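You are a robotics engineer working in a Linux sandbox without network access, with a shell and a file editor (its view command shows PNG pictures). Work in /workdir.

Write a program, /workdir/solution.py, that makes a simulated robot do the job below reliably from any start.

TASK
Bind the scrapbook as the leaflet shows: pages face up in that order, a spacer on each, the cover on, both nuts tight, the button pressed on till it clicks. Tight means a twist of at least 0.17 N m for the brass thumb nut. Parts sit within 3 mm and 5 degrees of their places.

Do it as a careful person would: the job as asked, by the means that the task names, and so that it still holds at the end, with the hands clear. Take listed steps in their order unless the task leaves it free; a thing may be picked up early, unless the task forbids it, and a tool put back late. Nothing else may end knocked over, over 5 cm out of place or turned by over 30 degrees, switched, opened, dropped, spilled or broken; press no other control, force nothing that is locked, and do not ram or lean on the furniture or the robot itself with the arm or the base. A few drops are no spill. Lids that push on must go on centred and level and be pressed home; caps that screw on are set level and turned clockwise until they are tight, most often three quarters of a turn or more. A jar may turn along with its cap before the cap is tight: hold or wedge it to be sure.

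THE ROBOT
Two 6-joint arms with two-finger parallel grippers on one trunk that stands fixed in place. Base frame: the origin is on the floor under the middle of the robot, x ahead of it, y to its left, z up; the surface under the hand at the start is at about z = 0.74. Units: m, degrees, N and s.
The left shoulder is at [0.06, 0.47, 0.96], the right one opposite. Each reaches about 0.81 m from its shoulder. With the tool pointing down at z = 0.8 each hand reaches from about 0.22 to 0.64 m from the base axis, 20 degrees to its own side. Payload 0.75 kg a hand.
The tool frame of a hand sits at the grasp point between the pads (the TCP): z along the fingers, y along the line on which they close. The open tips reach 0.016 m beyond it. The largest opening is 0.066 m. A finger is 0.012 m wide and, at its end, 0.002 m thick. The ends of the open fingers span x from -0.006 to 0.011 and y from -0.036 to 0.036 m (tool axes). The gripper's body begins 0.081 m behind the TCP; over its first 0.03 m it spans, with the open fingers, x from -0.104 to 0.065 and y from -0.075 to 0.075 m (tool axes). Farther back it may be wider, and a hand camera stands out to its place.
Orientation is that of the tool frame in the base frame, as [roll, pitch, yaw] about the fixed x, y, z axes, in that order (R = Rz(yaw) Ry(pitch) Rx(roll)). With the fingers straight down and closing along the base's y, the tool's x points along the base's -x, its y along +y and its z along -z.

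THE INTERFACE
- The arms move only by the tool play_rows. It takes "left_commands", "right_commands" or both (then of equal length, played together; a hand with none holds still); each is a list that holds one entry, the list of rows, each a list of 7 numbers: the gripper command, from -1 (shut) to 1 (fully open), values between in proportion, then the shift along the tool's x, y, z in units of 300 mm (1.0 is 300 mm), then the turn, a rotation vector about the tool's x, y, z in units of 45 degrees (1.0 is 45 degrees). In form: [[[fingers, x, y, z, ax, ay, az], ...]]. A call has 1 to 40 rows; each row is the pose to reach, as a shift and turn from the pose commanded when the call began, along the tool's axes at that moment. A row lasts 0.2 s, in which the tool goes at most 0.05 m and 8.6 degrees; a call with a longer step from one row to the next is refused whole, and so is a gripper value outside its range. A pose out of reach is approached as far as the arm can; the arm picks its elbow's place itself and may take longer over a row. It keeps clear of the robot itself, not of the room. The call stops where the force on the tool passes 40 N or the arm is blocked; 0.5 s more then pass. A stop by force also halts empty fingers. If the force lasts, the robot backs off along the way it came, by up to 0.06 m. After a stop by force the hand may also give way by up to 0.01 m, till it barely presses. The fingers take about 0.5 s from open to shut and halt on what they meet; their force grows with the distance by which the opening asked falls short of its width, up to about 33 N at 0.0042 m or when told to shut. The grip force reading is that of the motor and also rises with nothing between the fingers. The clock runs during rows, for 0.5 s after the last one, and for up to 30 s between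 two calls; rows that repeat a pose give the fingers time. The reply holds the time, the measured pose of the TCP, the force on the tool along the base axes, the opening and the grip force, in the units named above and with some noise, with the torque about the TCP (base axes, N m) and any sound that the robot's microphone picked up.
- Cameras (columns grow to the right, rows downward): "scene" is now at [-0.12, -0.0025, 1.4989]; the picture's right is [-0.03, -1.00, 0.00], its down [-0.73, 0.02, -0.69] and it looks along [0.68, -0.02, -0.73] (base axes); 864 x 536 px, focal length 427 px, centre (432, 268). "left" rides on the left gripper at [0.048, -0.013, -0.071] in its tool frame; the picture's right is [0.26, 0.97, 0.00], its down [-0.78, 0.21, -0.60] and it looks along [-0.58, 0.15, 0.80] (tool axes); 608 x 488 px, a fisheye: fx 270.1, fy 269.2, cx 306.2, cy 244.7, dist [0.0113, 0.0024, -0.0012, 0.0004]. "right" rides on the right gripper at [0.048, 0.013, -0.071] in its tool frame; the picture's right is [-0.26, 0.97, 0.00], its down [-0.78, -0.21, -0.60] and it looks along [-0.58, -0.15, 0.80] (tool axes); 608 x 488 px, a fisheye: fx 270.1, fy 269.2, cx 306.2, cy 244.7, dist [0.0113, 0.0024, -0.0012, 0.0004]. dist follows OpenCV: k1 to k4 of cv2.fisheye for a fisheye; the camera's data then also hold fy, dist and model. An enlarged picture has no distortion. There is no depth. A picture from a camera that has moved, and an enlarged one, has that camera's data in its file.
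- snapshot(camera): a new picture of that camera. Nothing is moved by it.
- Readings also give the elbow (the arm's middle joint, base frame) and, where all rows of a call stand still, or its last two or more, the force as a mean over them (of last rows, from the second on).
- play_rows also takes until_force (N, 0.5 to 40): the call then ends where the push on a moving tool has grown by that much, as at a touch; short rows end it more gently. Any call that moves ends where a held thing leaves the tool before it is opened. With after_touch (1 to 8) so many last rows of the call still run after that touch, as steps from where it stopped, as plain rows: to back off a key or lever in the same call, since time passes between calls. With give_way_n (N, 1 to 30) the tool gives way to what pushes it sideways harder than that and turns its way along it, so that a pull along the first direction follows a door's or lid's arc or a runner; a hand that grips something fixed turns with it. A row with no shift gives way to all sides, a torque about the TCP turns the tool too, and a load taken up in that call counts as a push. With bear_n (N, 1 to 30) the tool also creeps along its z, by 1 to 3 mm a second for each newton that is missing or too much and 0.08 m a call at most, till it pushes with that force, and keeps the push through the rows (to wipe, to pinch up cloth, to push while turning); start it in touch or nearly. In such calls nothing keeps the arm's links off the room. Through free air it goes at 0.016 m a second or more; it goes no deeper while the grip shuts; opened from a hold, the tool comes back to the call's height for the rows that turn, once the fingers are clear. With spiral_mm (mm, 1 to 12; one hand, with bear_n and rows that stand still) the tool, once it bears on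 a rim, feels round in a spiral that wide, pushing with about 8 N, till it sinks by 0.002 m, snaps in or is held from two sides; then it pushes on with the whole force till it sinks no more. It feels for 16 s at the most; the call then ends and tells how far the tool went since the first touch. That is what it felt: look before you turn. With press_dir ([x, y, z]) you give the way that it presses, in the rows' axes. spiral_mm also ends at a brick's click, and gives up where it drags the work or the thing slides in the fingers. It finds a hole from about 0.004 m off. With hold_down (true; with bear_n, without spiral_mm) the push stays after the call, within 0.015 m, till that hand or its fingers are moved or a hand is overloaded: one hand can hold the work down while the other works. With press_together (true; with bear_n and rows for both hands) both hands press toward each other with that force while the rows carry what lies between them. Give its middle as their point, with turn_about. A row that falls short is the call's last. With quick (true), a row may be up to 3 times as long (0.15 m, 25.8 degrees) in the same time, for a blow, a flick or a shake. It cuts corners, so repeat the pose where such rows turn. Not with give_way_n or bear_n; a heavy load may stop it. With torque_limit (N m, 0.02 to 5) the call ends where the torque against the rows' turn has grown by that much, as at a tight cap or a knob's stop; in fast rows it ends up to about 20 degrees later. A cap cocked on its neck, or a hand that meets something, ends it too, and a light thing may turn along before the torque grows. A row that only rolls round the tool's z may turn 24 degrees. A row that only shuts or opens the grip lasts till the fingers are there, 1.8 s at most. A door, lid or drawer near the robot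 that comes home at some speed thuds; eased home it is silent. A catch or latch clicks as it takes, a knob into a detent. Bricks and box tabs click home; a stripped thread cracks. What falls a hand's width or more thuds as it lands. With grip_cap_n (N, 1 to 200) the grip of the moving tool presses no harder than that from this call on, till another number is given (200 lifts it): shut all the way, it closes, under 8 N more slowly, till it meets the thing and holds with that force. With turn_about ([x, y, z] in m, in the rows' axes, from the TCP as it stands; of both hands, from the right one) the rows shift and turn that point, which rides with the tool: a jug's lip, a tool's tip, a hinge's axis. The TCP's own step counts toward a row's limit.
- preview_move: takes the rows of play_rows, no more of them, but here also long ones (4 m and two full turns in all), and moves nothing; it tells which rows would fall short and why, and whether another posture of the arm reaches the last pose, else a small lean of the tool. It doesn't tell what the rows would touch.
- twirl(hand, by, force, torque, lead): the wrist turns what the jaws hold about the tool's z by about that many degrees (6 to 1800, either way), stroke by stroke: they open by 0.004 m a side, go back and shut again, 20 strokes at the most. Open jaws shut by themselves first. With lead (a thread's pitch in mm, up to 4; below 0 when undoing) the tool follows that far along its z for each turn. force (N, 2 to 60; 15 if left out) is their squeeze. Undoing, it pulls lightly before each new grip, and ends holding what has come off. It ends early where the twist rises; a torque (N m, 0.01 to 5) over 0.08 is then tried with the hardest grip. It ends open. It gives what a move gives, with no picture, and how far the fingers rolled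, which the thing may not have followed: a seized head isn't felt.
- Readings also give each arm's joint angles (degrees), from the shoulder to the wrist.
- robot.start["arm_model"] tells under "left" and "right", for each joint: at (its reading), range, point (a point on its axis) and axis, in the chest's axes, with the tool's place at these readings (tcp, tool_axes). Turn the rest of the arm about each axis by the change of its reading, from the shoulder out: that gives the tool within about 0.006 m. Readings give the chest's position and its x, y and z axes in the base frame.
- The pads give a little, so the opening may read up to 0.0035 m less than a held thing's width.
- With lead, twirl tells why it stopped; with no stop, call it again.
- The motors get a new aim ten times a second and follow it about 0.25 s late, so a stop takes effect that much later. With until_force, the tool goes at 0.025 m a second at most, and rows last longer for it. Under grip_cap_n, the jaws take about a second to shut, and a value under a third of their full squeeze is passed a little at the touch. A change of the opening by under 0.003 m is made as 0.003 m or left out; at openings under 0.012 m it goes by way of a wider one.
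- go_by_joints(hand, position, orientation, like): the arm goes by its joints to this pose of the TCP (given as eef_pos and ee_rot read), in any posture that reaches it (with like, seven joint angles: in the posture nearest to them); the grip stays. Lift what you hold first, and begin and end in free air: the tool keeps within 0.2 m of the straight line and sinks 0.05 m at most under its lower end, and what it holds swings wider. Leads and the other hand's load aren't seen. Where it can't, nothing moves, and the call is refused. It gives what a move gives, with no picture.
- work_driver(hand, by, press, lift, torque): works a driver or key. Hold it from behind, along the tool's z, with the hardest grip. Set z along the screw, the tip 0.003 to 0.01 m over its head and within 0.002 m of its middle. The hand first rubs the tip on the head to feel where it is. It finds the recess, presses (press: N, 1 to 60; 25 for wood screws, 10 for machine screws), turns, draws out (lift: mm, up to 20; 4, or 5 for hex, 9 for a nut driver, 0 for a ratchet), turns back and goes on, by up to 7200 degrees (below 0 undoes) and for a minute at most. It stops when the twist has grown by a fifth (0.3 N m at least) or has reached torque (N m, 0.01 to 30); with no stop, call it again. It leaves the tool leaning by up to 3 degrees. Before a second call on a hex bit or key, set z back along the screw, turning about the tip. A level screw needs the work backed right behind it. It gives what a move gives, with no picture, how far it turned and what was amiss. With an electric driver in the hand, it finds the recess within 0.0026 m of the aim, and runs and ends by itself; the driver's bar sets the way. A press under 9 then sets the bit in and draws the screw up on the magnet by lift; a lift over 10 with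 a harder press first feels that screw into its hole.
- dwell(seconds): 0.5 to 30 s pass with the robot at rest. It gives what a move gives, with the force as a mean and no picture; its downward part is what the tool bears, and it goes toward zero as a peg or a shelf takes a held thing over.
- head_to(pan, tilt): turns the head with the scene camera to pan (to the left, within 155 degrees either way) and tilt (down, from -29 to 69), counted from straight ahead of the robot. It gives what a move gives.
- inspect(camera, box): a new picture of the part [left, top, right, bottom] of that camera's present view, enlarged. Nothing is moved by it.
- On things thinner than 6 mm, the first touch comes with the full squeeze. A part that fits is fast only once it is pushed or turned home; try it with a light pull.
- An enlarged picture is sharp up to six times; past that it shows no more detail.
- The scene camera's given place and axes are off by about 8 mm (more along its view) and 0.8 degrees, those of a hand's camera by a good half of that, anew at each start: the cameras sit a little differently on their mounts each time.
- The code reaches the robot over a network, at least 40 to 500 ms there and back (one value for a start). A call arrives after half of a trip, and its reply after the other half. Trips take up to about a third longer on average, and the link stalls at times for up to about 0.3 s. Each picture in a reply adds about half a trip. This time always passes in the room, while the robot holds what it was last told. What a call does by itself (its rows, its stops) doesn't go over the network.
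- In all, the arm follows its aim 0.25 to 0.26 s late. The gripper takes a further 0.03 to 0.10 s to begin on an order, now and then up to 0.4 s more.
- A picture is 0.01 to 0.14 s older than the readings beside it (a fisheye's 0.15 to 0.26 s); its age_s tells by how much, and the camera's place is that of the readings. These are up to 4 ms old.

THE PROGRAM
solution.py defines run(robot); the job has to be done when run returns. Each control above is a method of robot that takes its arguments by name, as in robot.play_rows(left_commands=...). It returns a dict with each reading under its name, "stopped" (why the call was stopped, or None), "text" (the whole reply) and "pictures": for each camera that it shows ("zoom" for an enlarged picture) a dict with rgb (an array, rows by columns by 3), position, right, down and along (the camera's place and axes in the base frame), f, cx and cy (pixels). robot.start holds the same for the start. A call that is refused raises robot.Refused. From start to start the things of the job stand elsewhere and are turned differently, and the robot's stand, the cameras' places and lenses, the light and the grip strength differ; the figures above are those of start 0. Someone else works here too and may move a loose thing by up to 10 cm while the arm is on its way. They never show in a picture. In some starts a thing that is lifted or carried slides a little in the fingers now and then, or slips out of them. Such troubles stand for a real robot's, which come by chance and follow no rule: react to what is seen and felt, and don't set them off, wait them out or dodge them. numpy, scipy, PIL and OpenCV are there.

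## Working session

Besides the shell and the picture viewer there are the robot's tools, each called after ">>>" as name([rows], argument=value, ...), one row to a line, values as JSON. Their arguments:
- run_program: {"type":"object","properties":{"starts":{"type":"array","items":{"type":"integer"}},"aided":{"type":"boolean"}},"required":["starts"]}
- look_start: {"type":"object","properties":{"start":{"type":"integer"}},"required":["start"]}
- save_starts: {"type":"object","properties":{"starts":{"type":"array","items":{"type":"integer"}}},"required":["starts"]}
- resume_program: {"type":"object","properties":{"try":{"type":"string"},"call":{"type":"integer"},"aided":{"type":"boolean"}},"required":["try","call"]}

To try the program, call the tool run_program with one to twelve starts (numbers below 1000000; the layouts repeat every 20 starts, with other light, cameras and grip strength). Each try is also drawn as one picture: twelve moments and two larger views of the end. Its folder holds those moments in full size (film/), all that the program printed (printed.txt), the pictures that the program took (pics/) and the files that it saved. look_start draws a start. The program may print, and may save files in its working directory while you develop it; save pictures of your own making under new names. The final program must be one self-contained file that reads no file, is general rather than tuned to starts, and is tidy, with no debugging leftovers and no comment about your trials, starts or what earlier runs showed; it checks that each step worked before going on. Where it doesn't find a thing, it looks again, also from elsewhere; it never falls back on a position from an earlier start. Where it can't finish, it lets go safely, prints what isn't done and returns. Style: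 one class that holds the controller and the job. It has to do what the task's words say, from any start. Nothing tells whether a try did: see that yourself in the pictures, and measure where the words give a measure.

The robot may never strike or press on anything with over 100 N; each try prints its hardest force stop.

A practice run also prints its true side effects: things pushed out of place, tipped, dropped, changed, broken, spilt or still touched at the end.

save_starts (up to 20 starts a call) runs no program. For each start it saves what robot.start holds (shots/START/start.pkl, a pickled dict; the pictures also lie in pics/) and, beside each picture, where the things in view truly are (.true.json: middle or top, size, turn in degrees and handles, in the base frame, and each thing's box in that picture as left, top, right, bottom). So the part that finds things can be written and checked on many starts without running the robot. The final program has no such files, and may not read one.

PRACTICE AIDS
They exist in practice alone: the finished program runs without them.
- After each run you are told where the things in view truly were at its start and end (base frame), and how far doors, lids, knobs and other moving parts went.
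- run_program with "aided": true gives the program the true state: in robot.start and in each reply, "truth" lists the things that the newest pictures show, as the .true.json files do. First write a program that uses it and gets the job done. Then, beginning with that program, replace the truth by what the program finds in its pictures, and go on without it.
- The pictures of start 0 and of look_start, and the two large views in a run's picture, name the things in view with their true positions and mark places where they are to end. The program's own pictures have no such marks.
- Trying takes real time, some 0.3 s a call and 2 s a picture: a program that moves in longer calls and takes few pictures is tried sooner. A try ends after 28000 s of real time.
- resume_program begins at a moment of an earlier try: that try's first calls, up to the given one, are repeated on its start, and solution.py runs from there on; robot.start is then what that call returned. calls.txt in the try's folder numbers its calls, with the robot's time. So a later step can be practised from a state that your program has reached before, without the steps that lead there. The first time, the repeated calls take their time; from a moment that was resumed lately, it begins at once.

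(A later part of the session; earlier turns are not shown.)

```bash
cd /workdir; cat src/17_leaflet.py src/20_calib.py src/25_plan.py
```

```text
def order_in(rgb, focal):
    """The pages in the order of the leaflet's steps, or None where the picture does not show it.

    Each page is drawn once in full colour. Pink is too like the paled red to be sought: it has the step that is left.
    """
    shades = rgb / (rgb.max(axis=2, keepdims=True) + 8)
    spots = {}
    for name, ink in INKS.items():
        likeness = np.exp(-((shades - ink) ** 2).sum(axis=2) / 0.15 ** 2).astype(np.float32)
        blobs = cv2.GaussianBlur(likeness, (0, 0), 0.01 * focal) - cv2.GaussianBlur(likeness, (0, 0), 0.03 * focal)
        spots[name] = np.array(cv2.minMaxLoc(blobs)[3]) / focal

    def misfit(order):
        return np.linalg.norm(np.std([spots[name] - STEPS[order.index(name)] for name in spots], axis=0))
    best = min(permutations(PAGES), key=misfit)
    return best if misfit(best) < 0.028 else None


# ---------------------------------------------------------------- calibration of an arm and its camera

ERROR_SPREAD = np.r_[np.full(6, 2.0 * DEG), np.full(3, 0.012), np.full(3, 1.0 * DEG), np.full(3, 0.003),
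                     np.full(3, 0.6 * DEG)]
MARK_SPREAD = spread_of(0.7, 0.2, 0.1, 0.2)
UNMODELLED = spread_of(0.3, 0.3, 0.1, 0.1)


def root_of(matrix):
    values, vectors = np.linalg.eigh(matrix)
    return vectors * np.sqrt(np.maximum(values, 0))


def doubt(arm, q, at):
    """Twists by which a thing at that pose may seem off in the arm's picture, as far as the arm is calibrated."""
    camera = true_camera(arm, q)
    slopes = np.array([twist_of(inverse(at) @ camera @ inverse(true_camera(arm, q, arm.errors + 1e-5 * unit)) @ at)
                       for unit in np.eye(len(arm.errors))]).T / 1e-5
    return root_of(slopes @ arm.covariance @ slopes.T + np.diag(spread_of(1.5, 1.5, 0.3, 0.3) ** 2))


def plain(view):
    """The view without fine patterns and weak edges, for a wide search."""
    rgb = cv2.medianBlur(view.rgb.astype(np.uint8), 11).astype(np.float32)
    return Record(**{**vars(view), 'colour': 0.35 * cv2.GaussianBlur(rgb, (0, 0), 1.0) @ CONTRAST})


def sightings_in(view, arm, marks):
    """How the marks (kind and pose of things at rest) lie before the hand's camera."""
    middle = view.frame @ pose((0, 0, 0.15))
    model = np.vstack([placed(MODELS[kind][MODELS[kind][:, 11] > 0], inverse(middle) @ at) for kind, at in marks])
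    whole = fit(plain(view), model, middle, doubt(arm, arm.q, middle), tries=300)
    sightings = []
    for index, (kind, at) in enumerate(marks):
        found = fit(view, MODELS[kind], whole.at @ inverse(middle) @ at, spread_of(1.5, 1.5, 1, 1), tries=10)
        if kind != 'board' and found.share > 0.7 and found.count > 50:
            covariance = np.linalg.inv(found.information + np.eye(6)) + np.diag(UNMODELLED ** 2)
            sightings.append(Record(q=arm.q.copy(), mark=index, seen=inverse(view.frame) @ found.at,
                                    weight=root_of(np.linalg.inv(covariance)).T))
    return sightings


def calibrate(arm, marks):
    """Fits the arm's errors to its sightings; gives the typical miss that is left, in deviations."""
    used = sorted({sighting.mark for sighting in arm.sightings})
    count = len(ERROR_SPREAD)

    def misses(state):
        places = {index: marks[index][1] @ step(MARK_SPREAD * shift)
                  for index, shift in zip(used, state[count:].reshape(-1, 6))}
        cameras = {tuple(s.q): s.q for s in arm.sightings}
        cameras = {key: true_camera(arm, q, state[:count] * ERROR_SPREAD) for key, q in cameras.items()}
        rows = np.array([s.weight @ twist_of(inverse(cameras[tuple(s.q)] @ s.seen) @ places[s.mark])
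                         for s in arm.sightings])
        rows /= (1 + (rows ** 2).sum(axis=1, keepdims=True) / 30) ** 0.25
        return np.r_[rows.ravel(), state]

    result = least_squares(misses, np.r_[arm.errors / ERROR_SPREAD, np.zeros(6 * len(used))], method='lm', ftol=1e-4)
    arm.errors = result.x[:count] * ERROR_SPREAD
    arm.covariance = np.linalg.inv(result.jac.T @ result.jac)[:count, :count] * np.outer(ERROR_SPREAD, ERROR_SPREAD)
    return np.sqrt(np.mean(result.fun[:6 * len(arm.sightings)] ** 2))


# ---------------------------------------------------------------- grasps and free room

PAD, NUT_PAD = 0.004, 0.001
# What it costs to lay a part down and take it anew, beside the costs of grasps.
HOP = 5
WRIST = 0.20
EASY_REACH, FULL_REACH, ARM_LENGTH = 0.545, 0.585, 0.606
# Sheets are taken by their raised decoration: its middle, its width and the turn of its flats.
HANDLES = {'green': (0.012, 0, 0.054, 0), 'red': (0.012, 0.008, 0.042, 0), 'blue': (0.012, 0, 0.048, 0),
           'yellow': (0.012, -0.007, 0.034, 0), 'pink': (0.012, 0, 0.039, -22.5), 'cover': (0.010, 0.016, 0.052, 0)}
WIDTHS = {name: handle[2] for name, handle in HANDLES.items()} | {'spacer': SPACER[1], 'nut': NUT[0], 'button': BUTTON[0]}
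# The box round each kind of part: its size and the height of its middle in the part's frame.
BOXES = dict.fromkeys(SHEETS, ((*SHEET[:2], 0.018), -0.001)) | {
    'spacer': (SPACER, 0), 'nut': ((0.021, 0.021, NUT[1]), -NUT[1] / 2), 'button': ((0.023, 0.023, BUTTON[1]), -BUTTON[1] / 2)}
# The robot's own stand, the pegs on the board and the place of the frame that holds the back cover.
STAND = (pose((0.0, 0, 0.73)), (0.354, 1.4, 0.2))
PEGS = ((-0.085, 0.0), (-0.085, 0.06))
RISERS = (0.10, 0.09, 0.008)
# Where both hands reach the board best, and how far from a spot a part is no longer in the way.
PASSING, ROOM = (0.35, 0.0), 0.12
FRAME = flat((0.06, 0, SHEET[2]), -np.pi / 2)


def box_of(kind, at):
    size, middle = BOXES[kind]
    return at @ pose((0, 0, middle)), size


def corners_of(box):
    frame, size = box
    return carry(frame, np.array([(x, y, z) for z in (-0.5, 0.5) for x, y in oblong(1, 1)]) * size)


def clearance(points, boxes):
    """The least distance from the points to the boxes; below zero where one lies inside."""
    least = 1.0
    for frame, size in boxes:
        beyond = np.abs((points - frame[:3, 3]) @ frame[:3, :3]) - np.array(size) / 2
        least = min(least, (np.linalg.norm(np.maximum(beyond, 0), axis=1) + np.minimum(beyond.max(axis=1), 0)).min())
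    return least


def hand_points(opening):
    """Points on the fingers, the gripper's body and its camera, in the tool frame."""
    heights = np.array([0, 0.004, 0.008, 0.013, 0.02, 0.03, 0.04, 0.05, 0.065, 0.08])
    back, front, thick = (np.interp(heights, np.array(FINGER)[:, 0], column) for column in np.array(FINGER)[:, 1:].T)
    fingers = [np.c_[back + (front - back) * across, side * (opening / 2 + thick * out), TIP - heights]
               for across in (0, 0.5, 1) for out in (0, 0.5, 1) for side in (-1, 1)]
    body = grid(0.169, 0.15, -0.02, 6) - (0, 0, 0.081)
    camera = grid(0.0, 0.06, 0.064, 3) - (0, 0, 0.058)
    return np.vstack([*fingers, body, camera])


def shoulder(arm):
    return arm.base[:3, 3] + arm.errors[6:9]


def stretch(arm, tools):
    """The distance from the shoulder to the wrist, for one tool pose or an array of them."""
    return np.linalg.norm(tools[..., :3, 3] - WRIST * tools[..., :3, 2] - shoulder(arm), axis=-1)


def strain(arm, tools):
    """A cost that grows as the arm nears its full reach or the wrist the end of its roll.

    It is infinite beyond those, and where the hand would be in line with the forearm.
    """
    heading = np.arctan2(tools[..., 1, 3] - arm.base[1, 3], tools[..., 0, 3] - arm.base[0, 3])
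    roll = wrapped(np.arctan2(-tools[..., 0, 1], tools[..., 1, 1]) - heading)
    reach = stretch(arm, tools)
    out = np.minimum(reach / ARM_LENGTH, 1)
    forearm = np.stack([out * np.cos(heading), out * np.sin(heading), -np.sqrt(1 - out ** 2)], axis=-1)
    bent = (forearm * tools[..., :3, 2]).sum(axis=-1) < np.cos(22 * DEG)
    cost = 100 * np.maximum(0, reach - EASY_REACH) + 0.25 * roll ** 2
    return np.where(bent & (reach > 0.22) & (reach < FULL_REACH) & (np.abs(roll) < 140 * DEG), cost, np.inf)


def upright(at):
    """A spacer's frame with the upper face on top."""
    return at if at[2, 2] >= 0 else at @ pose(turn=(np.pi, 0, 0))


def levelled(at):
    """The pose without the slight tilts, from flat or from on edge, that are only errors of the fit."""
    roll, pitch, yaw = Rotation.from_matrix(at[:3, :3]).as_euler('xyz')
    off = wrapped(roll, np.pi / 2)
    roll -= off * (abs(off) < (20 if abs(np.sin(roll)) > 0.7 else 5) * DEG)
    return pose(at[:3, 3], Rotation.from_euler('xyz', (roll, pitch * (abs(pitch) > 3 * DEG), yaw)).as_matrix())


def turned(seat):
    """The ways in which a round part may sit there."""
    return [seat @ flat((0, 0, 0), yaw * DEG) for yaw in range(0, 360, 15)]


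def grasps(kind, final):
    """Tool poses in the part's frame, each with a cost. The final ones are those that suit setting it in the book."""
    if kind == 'nut' and final:
        return [(hand_down((0, 0, 0.003 - NUT[1] + TIP), yaw * DEG) @ pose((-NUT_PAD, 0, 0)), 0) for yaw in range(0, 360, 15)]
    if kind in ROUND:
        spots = [(0, 0, 0.002 - BOXES[kind][0][2], yaw, 0) for yaw in range(0, 360, 15)]
    elif kind == 'spacer':
        spots = [(x * MM, 0, 0.0015 - SPACER[2] / 2, yaw, abs(x) / 12) for x in range(-24, 25, 8) for yaw in (0, 180)]
    else:
        x, y, _, turn = HANDLES[kind]
        spots = [(x, y, 0.0015, yaw + turn, 0) for yaw in ((90,) if final else (90, 270))]
    leans = (0,) if kind == 'button' and final else (0, 12, 20, 27, 35)
    return [(hand_down((x, y, z + 0.005 * np.sin(lean * DEG)), yaw * DEG, lean * DEG) @ pose((-PAD, 0, -TIP)), cost + lean / 20)
            for x, y, z, yaw, cost in spots for lean in leans]


def best_grasp(arm, kind, at, boxes, seats=()):
    """The cheapest way for the arm to take the part and, if there are seats, to set it in one. None costs infinitely."""
    best = Record(cost=np.inf, arm=arm, seats=seats)
    for opening in (WIDTHS[kind] + 0.014, WIDTHS[kind] + 0.008):
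        points = hand_points(min(opening, OPEN))
        for grasp, cost in grasps(kind, len(seats) > 0):
            tool = at @ grasp
            cost += strain(arm, tool) + 60 * (WIDTHS[kind] + 0.014 - opening)
            cost += min((2 * strain(arm, seat @ grasp) for seat in seats), default=0)
            if cost < best.cost:
                room = clearance(carry(tool, points), boxes)
                cost += 1000 * max(0, 0.004 - room) if room > -0.002 else np.inf
                if cost < best.cost:
                    best = Record(cost=cost, grip=grasp, opening=opening, arm=arm, seats=seats)
    return best
```

```bash
cd /workdir; cat src/30_control.py
```

```text
# ---------------------------------------------------------------- the controller and the job

# Openings: the widest, one that is clear of a nut, and one under which the hand is empty.
OPEN, LOOSE, EMPTY = 0.066, 0.034, 0.004
TRAVEL = 0.905
PARK = (0.30, 0.47, 1.05)
# Where the hands look at the board from to calibrate: x, y (to the hand's own side), z, yaw and lean.
LOOKOUTS = [(0.38, 0.27, 0.97, 0, 0), (0.42, 0.34, 0.89, 0, 0), (0.46, 0.28, 0.88, 0, 25), (0.43, 0.22, 0.88, 80, 0),
            (0.40, 0.22, 0.88, -10, -10), (0.43, 0.22, 0.88, -100, 0), (0.42, 0.12, 0.89, 0, 0),
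            (0.42, 0.06, 0.89, -35, 22), (0.33, 0.05, 0.89, 20, 0)]
# Where the left hand looks at the book from: x and y in the book's frame, and lean.
BOOK_LOOKOUTS = [(0.0, -0.015, 12), (-0.03, 0.0, 12), (-0.06, -0.02, 20), (-0.06, 0.0, 12), (-0.09, -0.01, 0)]
# Half a stroke of the wrist on a nut, the twist aimed at and the least that counts as tight.
ROLL, FIRM, TIGHT = 165 * DEG, 0.27, 0.21
# Jaws that slip on the knurl get their full hold once in so many steps.
FACET = 9
SEARCH = np.array([(0, 0), (0, 0), (0, 1.5), (0, -1.5), (1.5, 0), (-1.5, 0)]) * MM


class Scrapbook:
    def __init__(self, robot):
        self.robot = robot
        self.arms = {hand: new_arm(robot.start, hand) for hand in HANDS}
        self.left, self.right = self.arms['left'], self.arms['right']
        self.heard = ''
        self.note(robot.start)
        for arm in self.arms.values():
            arm.aim = arm.read
        self.scene = self.board = self.book = self.home = None
        self.parts, self.risers, self.order, self.faults = {}, [], (), []
        self.stack = 0.001
        self.wanted = dict.fromkeys(SHEETS, 1) | {'spacer': len(PAGES), 'nut': 2, 'button': 1}

    def trace(self, *details):
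        pass

    # ------------------------------------------------------------ moving

    def note(self, reply):
        self.reply = reply
        self.heard += str(reply.get('heard', ''))
        for hand, arm in self.arms.items():
            arm.read = read_pose(reply, hand)
            arm.q = solve(arm, arm.read, np.radians(reply[hand + '_joint angles'])[JOINTS])
            arm.gap = reply[hand + '_finger_gap']
            arm.force = np.array(reply.get(hand + '_mean force', reply[hand + '_wrist_force']))

    def play(self, *paths, hold=3, **options):
        """Plays (arm, legs) paths together; a leg is an aim and the longest step to it. False if it was stopped."""
        tracks = []
        for arm, legs in paths:
            track = [arm.aim]
            for aim, pace in legs:
                change = twist_of(inverse(track[-1]) @ aim)
                swing = (20 if np.abs(change[:5]).max() < 1e-9 else 8) * DEG
                count = int(np.ceil(max(np.linalg.norm(change[:3]) / pace, np.linalg.norm(change[3:]) / swing) - 1e-6))
                track += [between(track[-1], aim, (k + 1) / count) for k in range(count)]
            tracks.append(track[1:] or track)
        length = max(map(len, tracks)) + hold
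        tracks = [track + track[-1:] * (length - len(track)) for track in tracks]
        for first in range(0, length, 40):
            rows = {arm.hand + '_commands': [[[2 * arm.opening / OPEN - 1, *map(float, twist_of(inverse(arm.aim) @ aim) / ROW)]
                                              for aim in track[first:first + 40]]]
                    for (arm, _), track in zip(paths, tracks)}
            self.note(self.robot.play_rows(**rows, **options))
            for (arm, _), track in zip(paths, tracks):
                arm.aim = track[first:first + 40][-1]
            behind = np.array([twist_of(inverse(arm.read) @ arm.aim) for arm, _ in paths])
            if self.reply['stopped'] or (np.linalg.norm(behind.reshape(-1, 2, 3), axis=2) > (0.08, 15 * DEG)).any():
                self.trace('behind', self.reply['text'][-250:].replace('\n', ' '))
                for arm, _ in paths:
                    arm.aim = arm.read
                return False
        return True

    @staticmethod
    def aim_at(arm, q):
        """The command with which the arm, coming from above, rests at about these readings."""
        return chain(arm, q + arm.lag)[0]

    def aim_for(self, arm, goal):
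        return self.aim_at(arm, posture_for(arm, goal))

    @staticmethod
    def tool(arm):
        return true_tool(arm, arm.q)

    def way_to(self, arm, goal):
        """Legs that rise clear of everything on the board, cross over and come down to the goal."""
        q = posture_for(arm, goal)
        aim = self.aim_at(arm, q)
        start = shifted(arm.aim, z=max(0, TRAVEL - self.tool(arm)[2, 3]))
        end = shifted(aim, z=max(0, TRAVEL - goal[2, 3]))
        legs = [(start, 0.02), (end, 0.04), (aim, 0.03)]
        if abs(q[5] - arm.q[5]) > 90 * DEG:
            legs.insert(1, (pose((start + end)[:3, 3] / 2, chain(arm, (q + arm.q) / 2)[0][:3, :3]), 0.04))
        return legs

    def travel(self, arm, goal, hold=3):
        if not any(self.play((arm, self.way_to(arm, goal)), hold=hold) for _ in range(3)):
            raise Unfinished(f'the {arm.hand} hand is held up on its way')

    def park(self, *arms):
        paths = [(arm, self.way_to(arm, hand_down(np.multiply(PARK, (1, arm.side, 1))))) for arm in arms
                 if np.linalg.norm(arm.read[:3, 3] - np.multiply(PARK, (1, arm.side, 1))) > 0.06]
        if paths:
            self.play(*paths)

    def miss(self, arm, goal, point):
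        """By how much the point (tool frame) and the tool's axes are off the goal, in the base frame."""
        tool = self.tool(arm)
        return carry(goal, point) - carry(tool, point), twist_of(pose(turn=goal[:3, :3] @ tool[:3, :3].T))[3:]

    def settle(self, arm, goal, point=(0, 0, 0), within=0.0008, rounds=7):
        """Brings the tool to a goal in free air. The joints stick, so it comes in the same way anew after each correction."""
        aim = self.aim_for(arm, goal)
        outward = np.r_[goal[:2, 3] - arm.base[:2, 3], 0]
        outward /= np.linalg.norm(outward)
        start = 0.004 * outward + 0.007 * arm.side * np.cross((0, 0, 1), outward) + (0, 0, 0.035)
        for attempt in range(rounds):
            self.play((arm, [(shifted(aim, *start), 0.03), (shifted(aim, z=0.015), 0.012), (aim, 0.006)]), hold=2)
            shift, turn = self.miss(arm, goal, point)
            square = np.linalg.norm(turn) < (0.6 + 0.1 * attempt) * DEG
            if square and np.linalg.norm(shift[:2]) < within and abs(shift[2]) < 0.003:
                break
            pivot = carry(aim, point)
            turn = np.zeros(3) if square else turn
            aim = pose(pivot + shift * (1 if attempt < 2 else 0.6), turn) @ pose(-pivot) @ aim
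        arm.lag = solve(arm, arm.aim, arm.q) - arm.q
        return np.linalg.norm(shift[:2])

    def lower(self, arm, goal, point=(0, 0, 0), stride=0.015, play=0.0):
        """Goes down to a goal right under the tool, steering sideways. Gives the height that it could not go."""
        stalled = 0
        for _ in range(14):
            shift = self.miss(arm, goal, point)[0]
            if shift[2] > -0.0005 or stalled > 0.008:
                break
            down = max(shift[2] * (0.8 if shift[2] < -0.004 else 1), -stride)
            steer = np.clip(0.5 * (shift[:2] - np.clip(shift[:2], -play, play)), -0.0015, 0.0015)
            if not self.play((arm, [(shifted(arm.aim, *steer, down), 0.004)]), hold=1):
                break
            stalled = max(0, stalled - down - (self.miss(arm, goal, point)[0][2] - shift[2]))
        return -self.miss(arm, goal, point)[0][2]

    def set_grip(self, arm, opening, **options):
        arm.opening = min(opening, OPEN)
        self.play((arm, []), hold=3, **options)

    # ------------------------------------------------------------ looking

    def hand_view(self, arm):
        picture = self.robot.snapshot(camera=arm.hand)['pictures'][arm.hand]
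        view = new_view(picture, true_camera(arm, arm.q))
        hide_fingers(view, self.tool(arm), arm.gap)
        return view

    def scene_view(self):
        """The work area, pieced together from enlarged pictures of the head's camera."""
        corners = project(self.scene, np.array([(x, y, BOARD_TOP) for x in (0.21, 0.68) for y in (-0.62, 0.68)]))
        height, width = self.scene.clear.shape
        tile = np.array([width // 3, height // 3])
        low, high = np.maximum(corners.min(axis=0), 0), np.minimum(corners.max(axis=0), (width, height))
        counts = np.ceil((high - low) / tile - 0.1).astype(int).clip(1, 3)
        low = np.clip((low + high - counts * tile) // 2, 0, (width, height) - counts * tile).astype(int)
        tiles = [[self.robot.inspect(camera='scene', box=[*map(int, corner), *map(int, corner + tile)])['pictures']['zoom']
                  for corner in (low + tile * (column, row) for column in range(counts[0]))] for row in range(counts[1])]
        rgb = np.vstack([np.hstack([picture['rgb'] for picture in row]) for row in tiles])
        return new_view(tiles[0][0], self.scene.frame, rgb)

    def aim_head(self):
        self.note(self.robot.head_to(pan=0, tilt=48))
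        picture = self.robot.snapshot(camera='scene')['pictures']['scene']
        self.scene = new_view(picture, camera_pose(picture))

    def survey(self):
        """Finds the board and the parts. The first time, the level board also sets the head's camera right."""
        self.park(self.left, self.right)
        view = self.scene_view()
        board = find_board(view)
        if board is None:
            raise Unfinished('the project board is not to be seen')
        if self.board is None:
            eye = view.frame[:3, 3]
            righting = pose(eye, flat((0, 0, 0), yaw_of(board))[:3, :3] @ board[:3, :3].T) @ pose(-eye)
            righting = shifted(righting, z=BOARD_TOP - (righting @ board)[2, 3])
            view.frame = self.scene.frame = righting @ view.frame
            board = righting @ board
        self.board = flat((*moved_to_height(view, board[:3, 3], BOARD_TOP)[:2], BOARD_TOP), yaw_of(board))
        self.book = self.board @ FRAME if self.book is None else self.book
        self.parts = self.parts_in(view)
        self.trace('survey', view)
        return view

    def on_posts(self, kind, at):
        """Whether the part sits on the posts."""
        holes = carry(inverse(self.book) @ at, HOLES[kind])[:2]
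        off = np.hypot(holes[0] - SPINE, abs(holes[1]) - HOLE_OFFSET * (kind == 'nut'))
        return off < 0.008 and abs(at[2, 2]) > np.cos(4 * DEG)

    def parts_in(self, view):
        """The loose parts in a view. While some are missing, it is searched again as if the light had another cast."""
        surfaces = [(self.board, BOARD), (self.book @ pose((0, 0, self.stack)), SHEET)]
        parts = {kind: [] for kind in self.wanted}
        for cast in CASTS:
            if any(len(parts[kind]) < count for kind, count in self.wanted.items()):
                for kind, poses in find_parts(balanced(view, self.board, cast), surfaces).items():
                    loose = [levelled(upright(at) if kind == 'spacer' else at) for at in poses if not self.on_posts(kind, at)]
                    parts[kind] = max(parts[kind], loose[:self.wanted[kind]], key=len)
        return parts

    def seek(self, kind):
        """Looks for a part that is not listed: with the head's camera anew, then with the hands' all along the board."""
        self.survey()
        for arm, y in [(arm, y) for arm in self.arms.values() for y in (0.42, 0.26, 0.10)]:
            if self.parts[kind]:
                break
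            self.come_over(arm, hand_down((0.42, y * arm.side, 0.88)))
            self.play((arm, []))
            view = self.hand_view(arm)
            self.parts[kind] = self.parts_in(view)[kind]
            self.trace('survey', view)
        if not self.parts[kind]:
            raise Unfinished(f'the {NAMES[kind]} is not to be seen')

    def read_leaflet(self, view):
        """The order of the pages, from an enlarged picture of the leaflet that stands behind the board."""
        gain, size = wood_gain(view, self.board), np.array(self.scene.clear.shape[::-1])
        for y, z in ((0, 0.13), (0, 0.18), (-0.18, 0.13), (0.18, 0.13), (-0.36, 0.13), (0.36, 0.13)):
            middle = project(self.scene, carry(self.board, [(0.33, y, z)]))[0]
            corner = np.clip(middle - size / 6, 0, size - size // 3).astype(int)
            picture = self.robot.inspect(camera='scene', box=[*map(int, corner), *map(int, corner + size // 3)])['pictures']['zoom']
            leaflet = new_view(picture, self.scene.frame)
            hide(leaflet, corners_of((self.board, (*BOARD[:2], 0.05))))
            orders = [order_in(leaflet.rgb * leaflet.clear[..., None] * gain * cast, picture['f']) for cast in CASTS]
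            self.trace('leaflet', [order and ''.join(page[0] for page in order) for order in orders])
            if any(orders):
                return max(filter(None, orders), key=orders.count)
        raise Unfinished('the leaflet is not to be read')

    def calibrate_arms(self):
        """Learns where each tool and its camera truly are, from pictures of the things that the survey found."""
        marks = [('board', self.board)] + [(kind, flat(at[:3, 3] * (1, 1, 0) + (0, 0, height), yaw_of(at)))
                                           for kind, height in RESTING.items() for at in self.parts[kind]
                                           if tilt_of(at) < 3 * DEG and abs(at[2, 3] - height) < 0.004]
        for arm in self.arms.values():
            for x, y, z, yaw, lean in LOOKOUTS:
                self.travel(arm, hand_down((x, y * arm.side, z), yaw * arm.side * DEG, lean * DEG))
                arm.sightings += sightings_in(self.hand_view(arm), arm, marks)
                if arm.sightings:
                    arm.residue = calibrate(arm, marks)
            self.park(arm)
```

```bash
cd /workdir; cat src/40_job.py
```

```text
    # ------------------------------------------------------------ taking and laying down

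    def boxes(self, but=None):
        """What a hand or a part must keep clear of. The board and the table are set a little lower than they are."""
        book = self.book
        boxes = [STAND, (pose((0.5, 0, TABLE_TOP - 0.053)), (1, 2, 0.1)), (self.board @ pose((0, 0, -0.0085)), BOARD),
                 (book, (0.162, 0.122, 0.001)), (book @ pose((0, 0, self.stack / 2)), (*SHEET[:2], self.stack + 0.016)),
                 (book @ pose((SPINE, 0, POST_TOP / 2)), (0.006, 2 * HOLE_OFFSET + 0.006, POST_TOP))]
        boxes += [(self.board @ pose((*peg, 0.004)), (0.005, 0.005, 0.008)) for peg in PEGS]
        return boxes + [box_of(kind, at) for kind, poses in self.parts.items() for at in poses if at is not but]

    def sight(self, view, kind, at):
        """The pose of a part that should lie about there, or None."""
        near = {'spacer': spread_of(2.5, 2, 1.5, 2)} | dict.fromkeys(ROUND, spread_of(3, 0.7, 0.7, 0))
        found = fit(view, MODELS[kind], at, near.get(kind, spread_of(2.5, 1.5, 1, 2)))
        if found.share < 0.75 or tilt_of(at) > 6 * DEG:
            guesses = [at @ pose(turn=(roll * DEG, 0, 0)) for roll in ((0, -12, 12) if kind == 'spacer' else (0,))]
            other = best_fit(view, MODELS[kind], guesses, spread_of(4, 5, 7, 3 * (kind not in ROUND)), 100)
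            found = other if other.share > max(0.7, found.share + 0.06) else found
        self.trace('sight', view, kind, at, found)
        return found.at if found.share > 0.6 and found.count > 30 else None

    def come_over(self, arm, goal):
        """Brings the open hand to a little above the goal, with the other hand out of the way."""
        self.park(self.right if arm is self.left else self.left)
        arm.opening = OPEN
        self.travel(arm, shifted(goal, z=0.065), hold=0)

    def reach_for(self, grasp, kind, at):
        """Brings the open fingers down round the part, checking its place on the way. Gives its pose, or None."""
        arm = grasp.arm
        self.come_over(arm, at @ grasp.grip)
        for _ in range(4):
            planned = at @ grasp.grip
            off = self.settle(arm, shifted(planned, z=0.028), within=0.001 if kind == 'nut' else 0.0015)
            self.play((arm, []), hold=0)
            at = self.sight(self.hand_view(arm), kind, at)
            if at is None:
                return None
            at = levelled(at)
            change = twist_of(inverse(planned) @ at @ grasp.grip)
            if off < 0.003 and np.linalg.norm(change[:2]) < 0.002 and np.linalg.norm(change[3:]) < 2.5 * DEG:
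                self.set_grip(arm, grasp.opening)
                short = self.lower(arm, at @ grasp.grip)
                self.trace('lowered', arm, at @ grasp.grip)
                if short < 0.003:
                    return at
                self.let_go(arm, grasp.opening)
                break
        return None

    def take(self, grasp, kind, listed):
        """Picks the part up. False where it is not there or did not come along."""
        arm, at = grasp.arm, self.reach_for(grasp, kind, listed)
        if at is None:
            return False
        held = inverse(self.tool(arm)) @ at
        self.set_grip(arm, 0)
        if -0.006 < arm.gap - WIDTHS[kind] < 0.004:
            self.play((arm, [(shifted(arm.aim, z=0.03), 0.01)]), hold=0)
            if arm.gap > EMPTY:
                self.parts[kind] = [other for other in self.parts[kind] if other is not listed]
                arm.load = Record(kind=kind, held=shifted(held, y=-(held @ grasp.grip)[1, 3]), source=at)
                return True
        self.trace('missed', kind, arm.gap * 1e3)
        self.let_go(arm, grasp.opening)
        return False

    def let_go(self, arm, opening):
        arm.load = None
        self.set_grip(arm, opening)
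        self.play((arm, [(shifted(arm.aim, z=0.03), 0.01), (shifted(arm.aim, z=0.06), 0.02)]), hold=0)

    def check_load(self, arm):
        """Looks how the part sits in the hand now. False if it has slipped out."""
        if arm.gap < EMPTY:
            self.trace('LOST', arm.load.kind, self.tool(arm)[:3, 3] * 1e3)
            arm.load = None
            return False
        view, tool, load = self.hand_view(arm), self.tool(arm), arm.load
        free = (1, 1, 1, 0.4, 0.4, 0) if load.kind in ROUND else 1
        near, far = (fit(view, MODELS[load.kind], tool @ load.held, spread * free, 80)
                     for spread in (spread_of(1.5, 0.8, 0.7, 1.2), spread_of(4, 4, 6, 6)))
        found = far if far.share > near.share + 0.08 else near
        self.trace('held' if found is near else 'SLID', view, load.kind, tool @ load.held, found)
        if found.share > 0.65 and found.count > 25:
            load.held = inverse(tool) @ found.at
        return True

    @staticmethod
    def carrying(arm, at):
        """The tool pose that puts the held part there, and the point in the tool frame that has to be exact."""
        return at @ inverse(arm.load.held), carry(arm.load.held, HOLES[arm.load.kind])

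    def free_place(self, grasp, kind, listed, anywhere, shun=None):
        """Where the part can be laid with that grasp so that the left hand gets it best, or None.

        A place that the left hand does not reach counts only if it may go anywhere. A sheet may go on free risers.
        """
        (size, middle), held = BOXES[kind], inverse(grasp.grip)
        height = SHEET[2] if kind in SHEETS else size[2] / 2 - middle
        level = [flat((x, y, height), yaw * DEG) for x in np.arange(-0.12, 0.121, 0.01)
                 for y in np.arange(-0.39, 0.391, 0.01) for yaw in range(0, 360, 30)]
        raised = [flat(riser[:3, 3], yaw * DEG) for riser in self.risers for yaw in range(0, 360, 30) if kind in SHEETS]
        places = self.board @ np.array(level + raised)
        if shun is not None:
            places = places[np.linalg.norm(places[:, :2, 3] - shun, axis=1) > ROOM]
        cost = strain(grasp.arm, places @ grasp.grip)
        places, cost = places[cost < np.inf], cost[cost < np.inf]
        taking = np.min([strain(self.left, places @ grip) + price + HOP * (not final)
                         for final in (True, False) for grip, price in grasps(kind, final)], axis=0)
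        cost += 3 * stretch(self.left, places) + np.minimum(taking, 2 if anywhere else np.inf)
        margin = {'spacer': (0.012, 0.03), 'nut': (0.03, 0.03), 'button': (0.03, 0.03)}.get(kind, (0.012, 0.012))
        outline, hand = grid(*np.add(size[:2], margin), count=21), carry(inverse(held), hand_points(WIDTHS[kind] + 0.01))
        boxes = self.boxes(but=listed)
        risers = [(self.board @ riser @ pose((0, 0, -0.007)), RISERS) for riser in self.risers]
        for at in places[np.argsort(cost)[:np.isfinite(cost).sum()]]:
            below = carry(at, outline) * (1, 1, 0) + (0, 0, BOARD_TOP + 0.003)
            on_risers = at[2, 3] > BOARD_TOP + height + 0.003
            if (over(self.board, BOARD, corners_of(box_of(kind, at)), 0.012).all()
                    and clearance(below, boxes[3:] + risers * (not on_risers)) > 0 and clearance(carry(at, hand), boxes) > 0.002):
                return at
        return None

    def lay_down(self, arm, at):
        """Lays the held part at that place. False if it was lost on the way."""
        kind = arm.load.kind
        self.travel(arm, self.carrying(arm, shifted(at, z=0.065))[0])
        if not self.check_load(arm):
            return False
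        self.settle(arm, *self.carrying(arm, shifted(at, z=0.028)), within=0.002)
        self.lower(arm, *self.carrying(arm, shifted(at, z=0.001)))
        self.trace('laid', arm, *self.carrying(arm, shifted(at, z=0.001)))
        kept = arm.gap > EMPTY
        self.let_go(arm, WIDTHS[kind] + 0.01)
        self.parts[kind].append(at)
        return kept

    def choose(self, kind, poses, seats=()):
        """The best grasp on one of these parts, counting the hops that it leaves to do, and that part's pose."""
        setting = min((price + 2 * strain(self.left, seat @ grip) for grip, price in grasps(kind, True) for seat in seats), default=0)
        ways = [(self.left, seats, -setting)] * bool(seats) + [(self.left, (), HOP), (self.right, (), 2 * HOP)]
        choices = [(best_grasp(arm, kind, at, self.boxes(but=at), targets), at, hops) for at in poses for arm, targets, hops in ways]
        self.trace('choose', kind, np.array([choice[0].cost for choice in choices]))
        return min(choices, key=lambda choice: choice[0].cost + choice[2] - 20 * choice[1][1, 3])[:2]

    def topple(self, at):
        """Takes a spacer that stands on edge by its top, tilts it towards the board's middle and lets it fall flat."""
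        way = at[:3, 2] * (1, 1, 0) * np.sign(at[:3, 2] @ (self.board - at)[:3, 3])
        above = flat(at[:3, 3] + (0, 0, 0.004), np.arctan2(at[1, 0], at[0, 0]))
        grasp = min((best_grasp(arm, 'spacer', above, self.boxes(but=at)) for arm in self.arms.values()), key=lambda grasp: grasp.cost)
        if grasp.cost == np.inf:
            return
        grasp.grip = inverse(at) @ above @ grasp.grip
        arm, at = grasp.arm, self.reach_for(grasp, 'spacer', at)
        if at is not None:
            self.set_grip(arm, 0)
            foot = at[:3, 3] - (0, 0, SPACER[1] / 2)
            tilted = pose(foot + (0, 0, 0.004), np.cross((0, 0, 1), way) * 35 * DEG) @ pose(-foot) @ self.tool(arm)
            self.play((arm, [(shifted(arm.aim, z=0.025), 0.01), (self.aim_for(arm, shifted(tilted, z=0.025)), 0.01)]))
            self.lower(arm, tilted)
            self.trace('tilted', arm, tilted)
            self.let_go(arm, 0.022)

    def improve(self, kind, at, anywhere=False):
        """Lays a part that lies too far or awkwardly somewhere better. False where the parts must be sought anew.

        Where there is no grasp on it or no room for it, the small part that is most in the way goes first.
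        """
        if kind == 'spacer' and tilt_of(at) > 60 * DEG:
            self.topple(at)
            return False
        spot = PASSING if self.choose(kind, [at])[0].cost < np.inf else at[:2, 3]
        others = [(np.linalg.norm(other[:2, 3] - spot), name, other) for name, other in self.small_parts() if other is not at]
        moves = [(kind, at, anywhere, None)] + [(name, other, True, spot) for distance, name, other
                                                in sorted(others, key=lambda other: other[0]) if distance < ROOM]
        for kind, at, anywhere, shun in moves:
            grasp = self.choose(kind, [at])[0]
            place = self.free_place(grasp, kind, at, anywhere, shun) if grasp.cost < np.inf else None
            if place is not None:
                self.trace('hop', kind, grasp.arm.hand, at[:3, 3] * 1e3, place[:3, 3] * 1e3)
                return self.take(grasp, kind, at) and self.lay_down(grasp.arm, place)
        return False

    def small_parts(self):
        return [(kind, at) for kind in ('spacer', *ROUND) for at in self.parts[kind]]

    def fetch(self, kind, seats):
        """Gets a part into the left hand, fit for one of the seats. Gives that seat."""
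        for _ in range(12):
            if not self.parts[kind]:
                self.seek(kind)
            grasp, at = self.choose(kind, self.parts[kind], seats)
            if grasp.seats and grasp.cost < np.inf:
                if self.take(grasp, kind, at):
                    return min(seats, key=lambda seat: strain(self.left, seat @ grasp.grip))
            elif self.improve(kind, at):
                continue
            self.survey()
        raise Unfinished(f'the {NAMES[kind]} could not be picked up')

    # ------------------------------------------------------------ the board

    def touch_end(self, arm):
        """Brings the shut fingers, their flat backs upright, down beside the board's end. Gives their pose in touch."""
        boxes, gap = self.boxes()[3:], 0.008
        tools = [self.board @ hand_down((x, arm.side * (BOARD[1] / 2 + gap), 0.005 - BOARD[2]), -arm.side * np.pi / 2, 10 * DEG)
                 @ pose((0, 0, -TIP)) for x in sorted(np.arange(-0.1, 0.11, 0.005), key=abs)]
        tool = max(tools, key=lambda tool: min(0.015, clearance(carry(tool, hand_points(0)), boxes)))
        arm.opening = 0
        self.travel(arm, shifted(tool, z=0.07), hold=0)
        for away in (0, 0.005, 0.010):
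            self.settle(arm, shifted(tool, y=arm.side * away, z=0.035), within=0.002)
            if self.lower(arm, shifted(tool, y=arm.side * away)) < 0.003:
                return shifted(tool, y=-arm.side * gap)
            self.play((arm, [(shifted(arm.aim, z=0.05), 0.02)]), hold=0)
        raise Unfinished('the fingers do not get down beside the board')

    def leave_end(self, arm):
        slack = self.aim_at(arm, arm.q)
        away = shifted(slack, y=arm.side * 0.012)
        self.play((arm, [(slack, 0.01), (away, 0.006), (shifted(away, z=0.08), 0.02)]), hold=0)

    def loaded_aim(self, arm, goal, stride):
        """The aim for a stride towards the goal under the present load, which keeps the joints off their aims."""
        shift, turn = self.miss(arm, goal, (0, 0, TIP))
        tip = carry(self.tool(arm), (0, 0, TIP))
        ahead = pose(tip + np.clip(shift * (0.7, 1, 0.4), -stride, stride), 0.5 * turn) @ pose(-tip) @ self.tool(arm)
        return chain(arm, readings_for(arm, ahead, arm.q) + solve(arm, arm.aim, arm.q) - arm.q)[0]

    def push_board(self, distance):
        """Pushes the board along y with the hand at the end that it moves away from."""
        arm = self.right if distance > 0 else self.left
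        goal = shifted(self.touch_end(arm), y=distance)
        for _ in range(int(abs(distance) / 0.02) + 8):
            if self.miss(arm, goal, (0, 0, TIP))[0][1] * np.sign(distance) < 0.004:
                break
            self.play((arm, [(self.loaded_aim(arm, goal, 0.025), 0.005)]), hold=0)
            self.trace('push', arm, goal, (0, 0, TIP))
        self.leave_end(arm)

    def draw_board(self, distance):
        """Moves the board along x, pinched by its ends between the two hands. Pushing forward, they tend to sink."""
        arms = self.left, self.right
        goals = [shifted(self.touch_end(arm), x=distance) for arm in arms]
        for stride in range(int(abs(distance) / 0.015) + 8):
            misses = [self.miss(arm, goal, (0, 0, TIP))[0] for arm, goal in zip(arms, goals)]
            if max(miss[0] * np.sign(distance) for miss in misses) < 0.005:
                break
            paths = []
            for arm, miss in zip(arms, misses):
                pinch = -arm.side * 0.03 - (arm.aim[1, 3] - self.aim_at(arm, arm.q)[1, 3])
                pinched = shifted(arm.aim, y=pinch)
                rise = np.clip(miss[2] - 0.001, -0.003, 0.003) + 0.005 * (stride == 0 and distance > 0)
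                paths.append((arm, [(pinched, 0.005), (shifted(pinched, x=np.clip(miss[0], -0.018, 0.018), z=rise), 0.003)]))
            self.play(*paths, hold=0)
            for arm, goal in zip(arms, goals):
                self.trace('draw', arm, goal, (0, 0, TIP))
        self.play(*[(arm, [(self.aim_at(arm, arm.q), 0.006)]) for arm in arms], hold=0)
        for arm in arms:
            self.leave_end(arm)

    def slide_board(self, axis, place):
        """Slides the board, with all that lies on it, along x or y till its middle is about there."""
        for _ in range(3):
            distance = place - self.board[axis, 3]
            if abs(distance) < (0.015, 0.025)[axis]:
                break
            (self.draw_board, self.push_board)[axis](distance)
            self.book = None
            self.survey()

    def gather(self):
        """Lays what lies beside the board or on its very edge further in, so that it comes along with the board."""
        for _ in range(10):
            astray = [(self.choose(kind, [at])[0].cost if tilt_of(at) < 25 * DEG else np.inf, kind, at)
                      for kind, at in self.small_parts() if not over(self.board, np.subtract(BOARD, (0.024, 0.05, 0)), at[:3, 3])]
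            if not astray:
                break
            cost, kind, at = min(astray, key=lambda part: part[0])
            if cost == np.inf and 0 < -BOARD[0] / 2 - (inverse(self.board) @ at)[0, 3] < 0.025:
                self.slide_board(0, self.board[0, 3] + 0.03)
            elif not self.improve(kind, at, anywhere=True):
                self.survey()

    # ------------------------------------------------------------ the stack

    def locate_book(self):
        """Measures the back cover and its posts closely, with the left hand's camera from several sides."""
        arm, found, spine = self.left, [], self.book @ pose((SPINE, 0, 0))
        model = np.vstack([posts_model(0.002), prism(oblong(*SHEET[:2]), 0, 0, 0.006, foot=False)])
        arm.opening = OPEN
        for x, y, lean in BOOK_LOOKOUTS:
            self.travel(arm, self.book @ hand_down((x, y, POST_TOP + 0.045), np.pi / 2, lean * DEG))
            view = self.hand_view(arm)
            seen = fit(view, model, self.book, spread_of(2, 1, 0.3, 1), 100)
            self.trace('posts', view, model, self.book, seen)
            if seen.share > 0.7:
                found.append(twist_of(inverse(spine) @ seen.at @ pose((SPINE, 0, 0))))
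        if len(found) < 2:
            raise Unfinished('the back cover with its posts is not to be seen')
        self.book = spine @ step(np.median(found, axis=0) * (1, 1, 1, 0, 0, 1)) @ pose((-SPINE, 0, 0))

    def hover(self, at):
        """Settles the part in the left hand at that pose, however it sits in the fingers. False if it is lost."""
        arm = self.left
        self.travel(arm, self.carrying(arm, shifted(at, z=0.035))[0])
        for attempt in range(4):
            before = self.carrying(arm, at)[1]
            if not self.check_load(arm):
                return False
            if attempt and np.linalg.norm((self.carrying(arm, at)[1] - before)[:2]) < 0.0007:
                break
            self.settle(arm, *self.carrying(arm, at), within=0.0006)
            self.trace('settled', arm, *self.carrying(arm, at))
            self.play((arm, []), hold=0)
        return True

    def slip_over(self, tips, depth):
        """Lowers the held part by that depth over the pins, whose tips it meets at the given pose. False if it won't go."""
        arm = self.left
        for x, y in SEARCH:
            aimed = shifted(tips, x, y)
            if not self.hover(shifted(aimed, z=0.010)):
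                break
            self.lower(arm, *self.carrying(arm, shifted(aimed, z=0.002)))
            goal, holes = self.carrying(arm, shifted(aimed, z=-depth))
            self.trace('at tips', arm, goal, holes)
            short = self.lower(arm, goal, holes, stride=0.005, play=0.0005)
            self.trace('threaded', arm, goal, holes)
            if not self.check_load(arm):
                break
            if short < 0.003 and abs((self.tool(arm)[:3, :3] @ (self.carrying(arm, aimed)[1] - holes))[2]) < 0.003:
                return True
            self.play((arm, [(shifted(arm.aim, z=0.03), 0.005)]), hold=0)
        return False

    def in_place(self, kind, at):
        """Whether the left hand's camera shows the part at that pose on the book."""
        arm = self.left
        arm.opening = OPEN
        for x, lean in ((0.0, 0), (-0.03, 15)):
            self.travel(arm, hand_down((at[0, 3] + x, at[1, 3], TRAVEL), 0, lean * DEG))
            view = self.hand_view(arm)
            found = self.sight(view, kind, at)
            if (found is not None and (kind not in SHEETS or has_colour(balanced(view, self.board, 1), kind, found))
                    and np.linalg.norm(carry(found, HOLES[kind]) - carry(at, HOLES[kind])) < 0.004
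                    and np.linalg.norm(twist_of(inverse(at) @ found)[3:]) < 5 * DEG):
                return True
        return False

    def bring(self, kind, seats, pins, depth):
        """Gets a part that deep onto pins that stand that high over its seats. Gives the seat that it is over.

        The hand still holds it then, unless it has slipped out and fallen into place.
        """
        arm = self.left
        for _ in range(6):
            seat = self.fetch(kind, seats)
            if self.slip_over(shifted(seat, z=pins), depth):
                return seat
            if arm.load:
                self.lay_down(arm, arm.load.source)
            self.survey()
            if len(self.parts[kind]) < self.wanted[kind] and self.in_place(kind, shifted(seat, z=(pins - depth) * (kind in ROUND))):
                return seat
        raise Unfinished(f'the {NAMES[kind]} does not go on')

    def stack_up(self, kind):
        """Threads the next sheet or spacer onto the posts and leaves it on the stack."""
        arm, top = self.left, self.book @ pose((0, 0, self.stack))
        seats = [top @ flat((SPINE, 0, SPACER[2] / 2), yaw) for yaw in (-np.pi / 2, np.pi / 2)] if kind == 'spacer' else [top @ pose((0, 0, SHEET[2]))]
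        for _ in range(3):
            seat = self.bring(kind, seats, POST_TOP - self.stack, 0.009)
            if arm.load:
                self.lower(arm, *self.carrying(arm, shifted(seat, z=0.001)), play=0.001)
                self.trace('seated', arm, *self.carrying(arm, shifted(seat, z=0.001)))
                self.let_go(arm, WIDTHS[kind] + 0.012)
            if self.in_place(kind, seat):
                break
            self.survey()
            if len(self.parts[kind]) < self.wanted[kind]:
                break
        else:
            raise Unfinished(f'the {NAMES[kind]} does not stay on the posts')
        self.stack += SPACER[2] if kind == 'spacer' else SHEET[2]
        self.wanted[kind] -= 1
```

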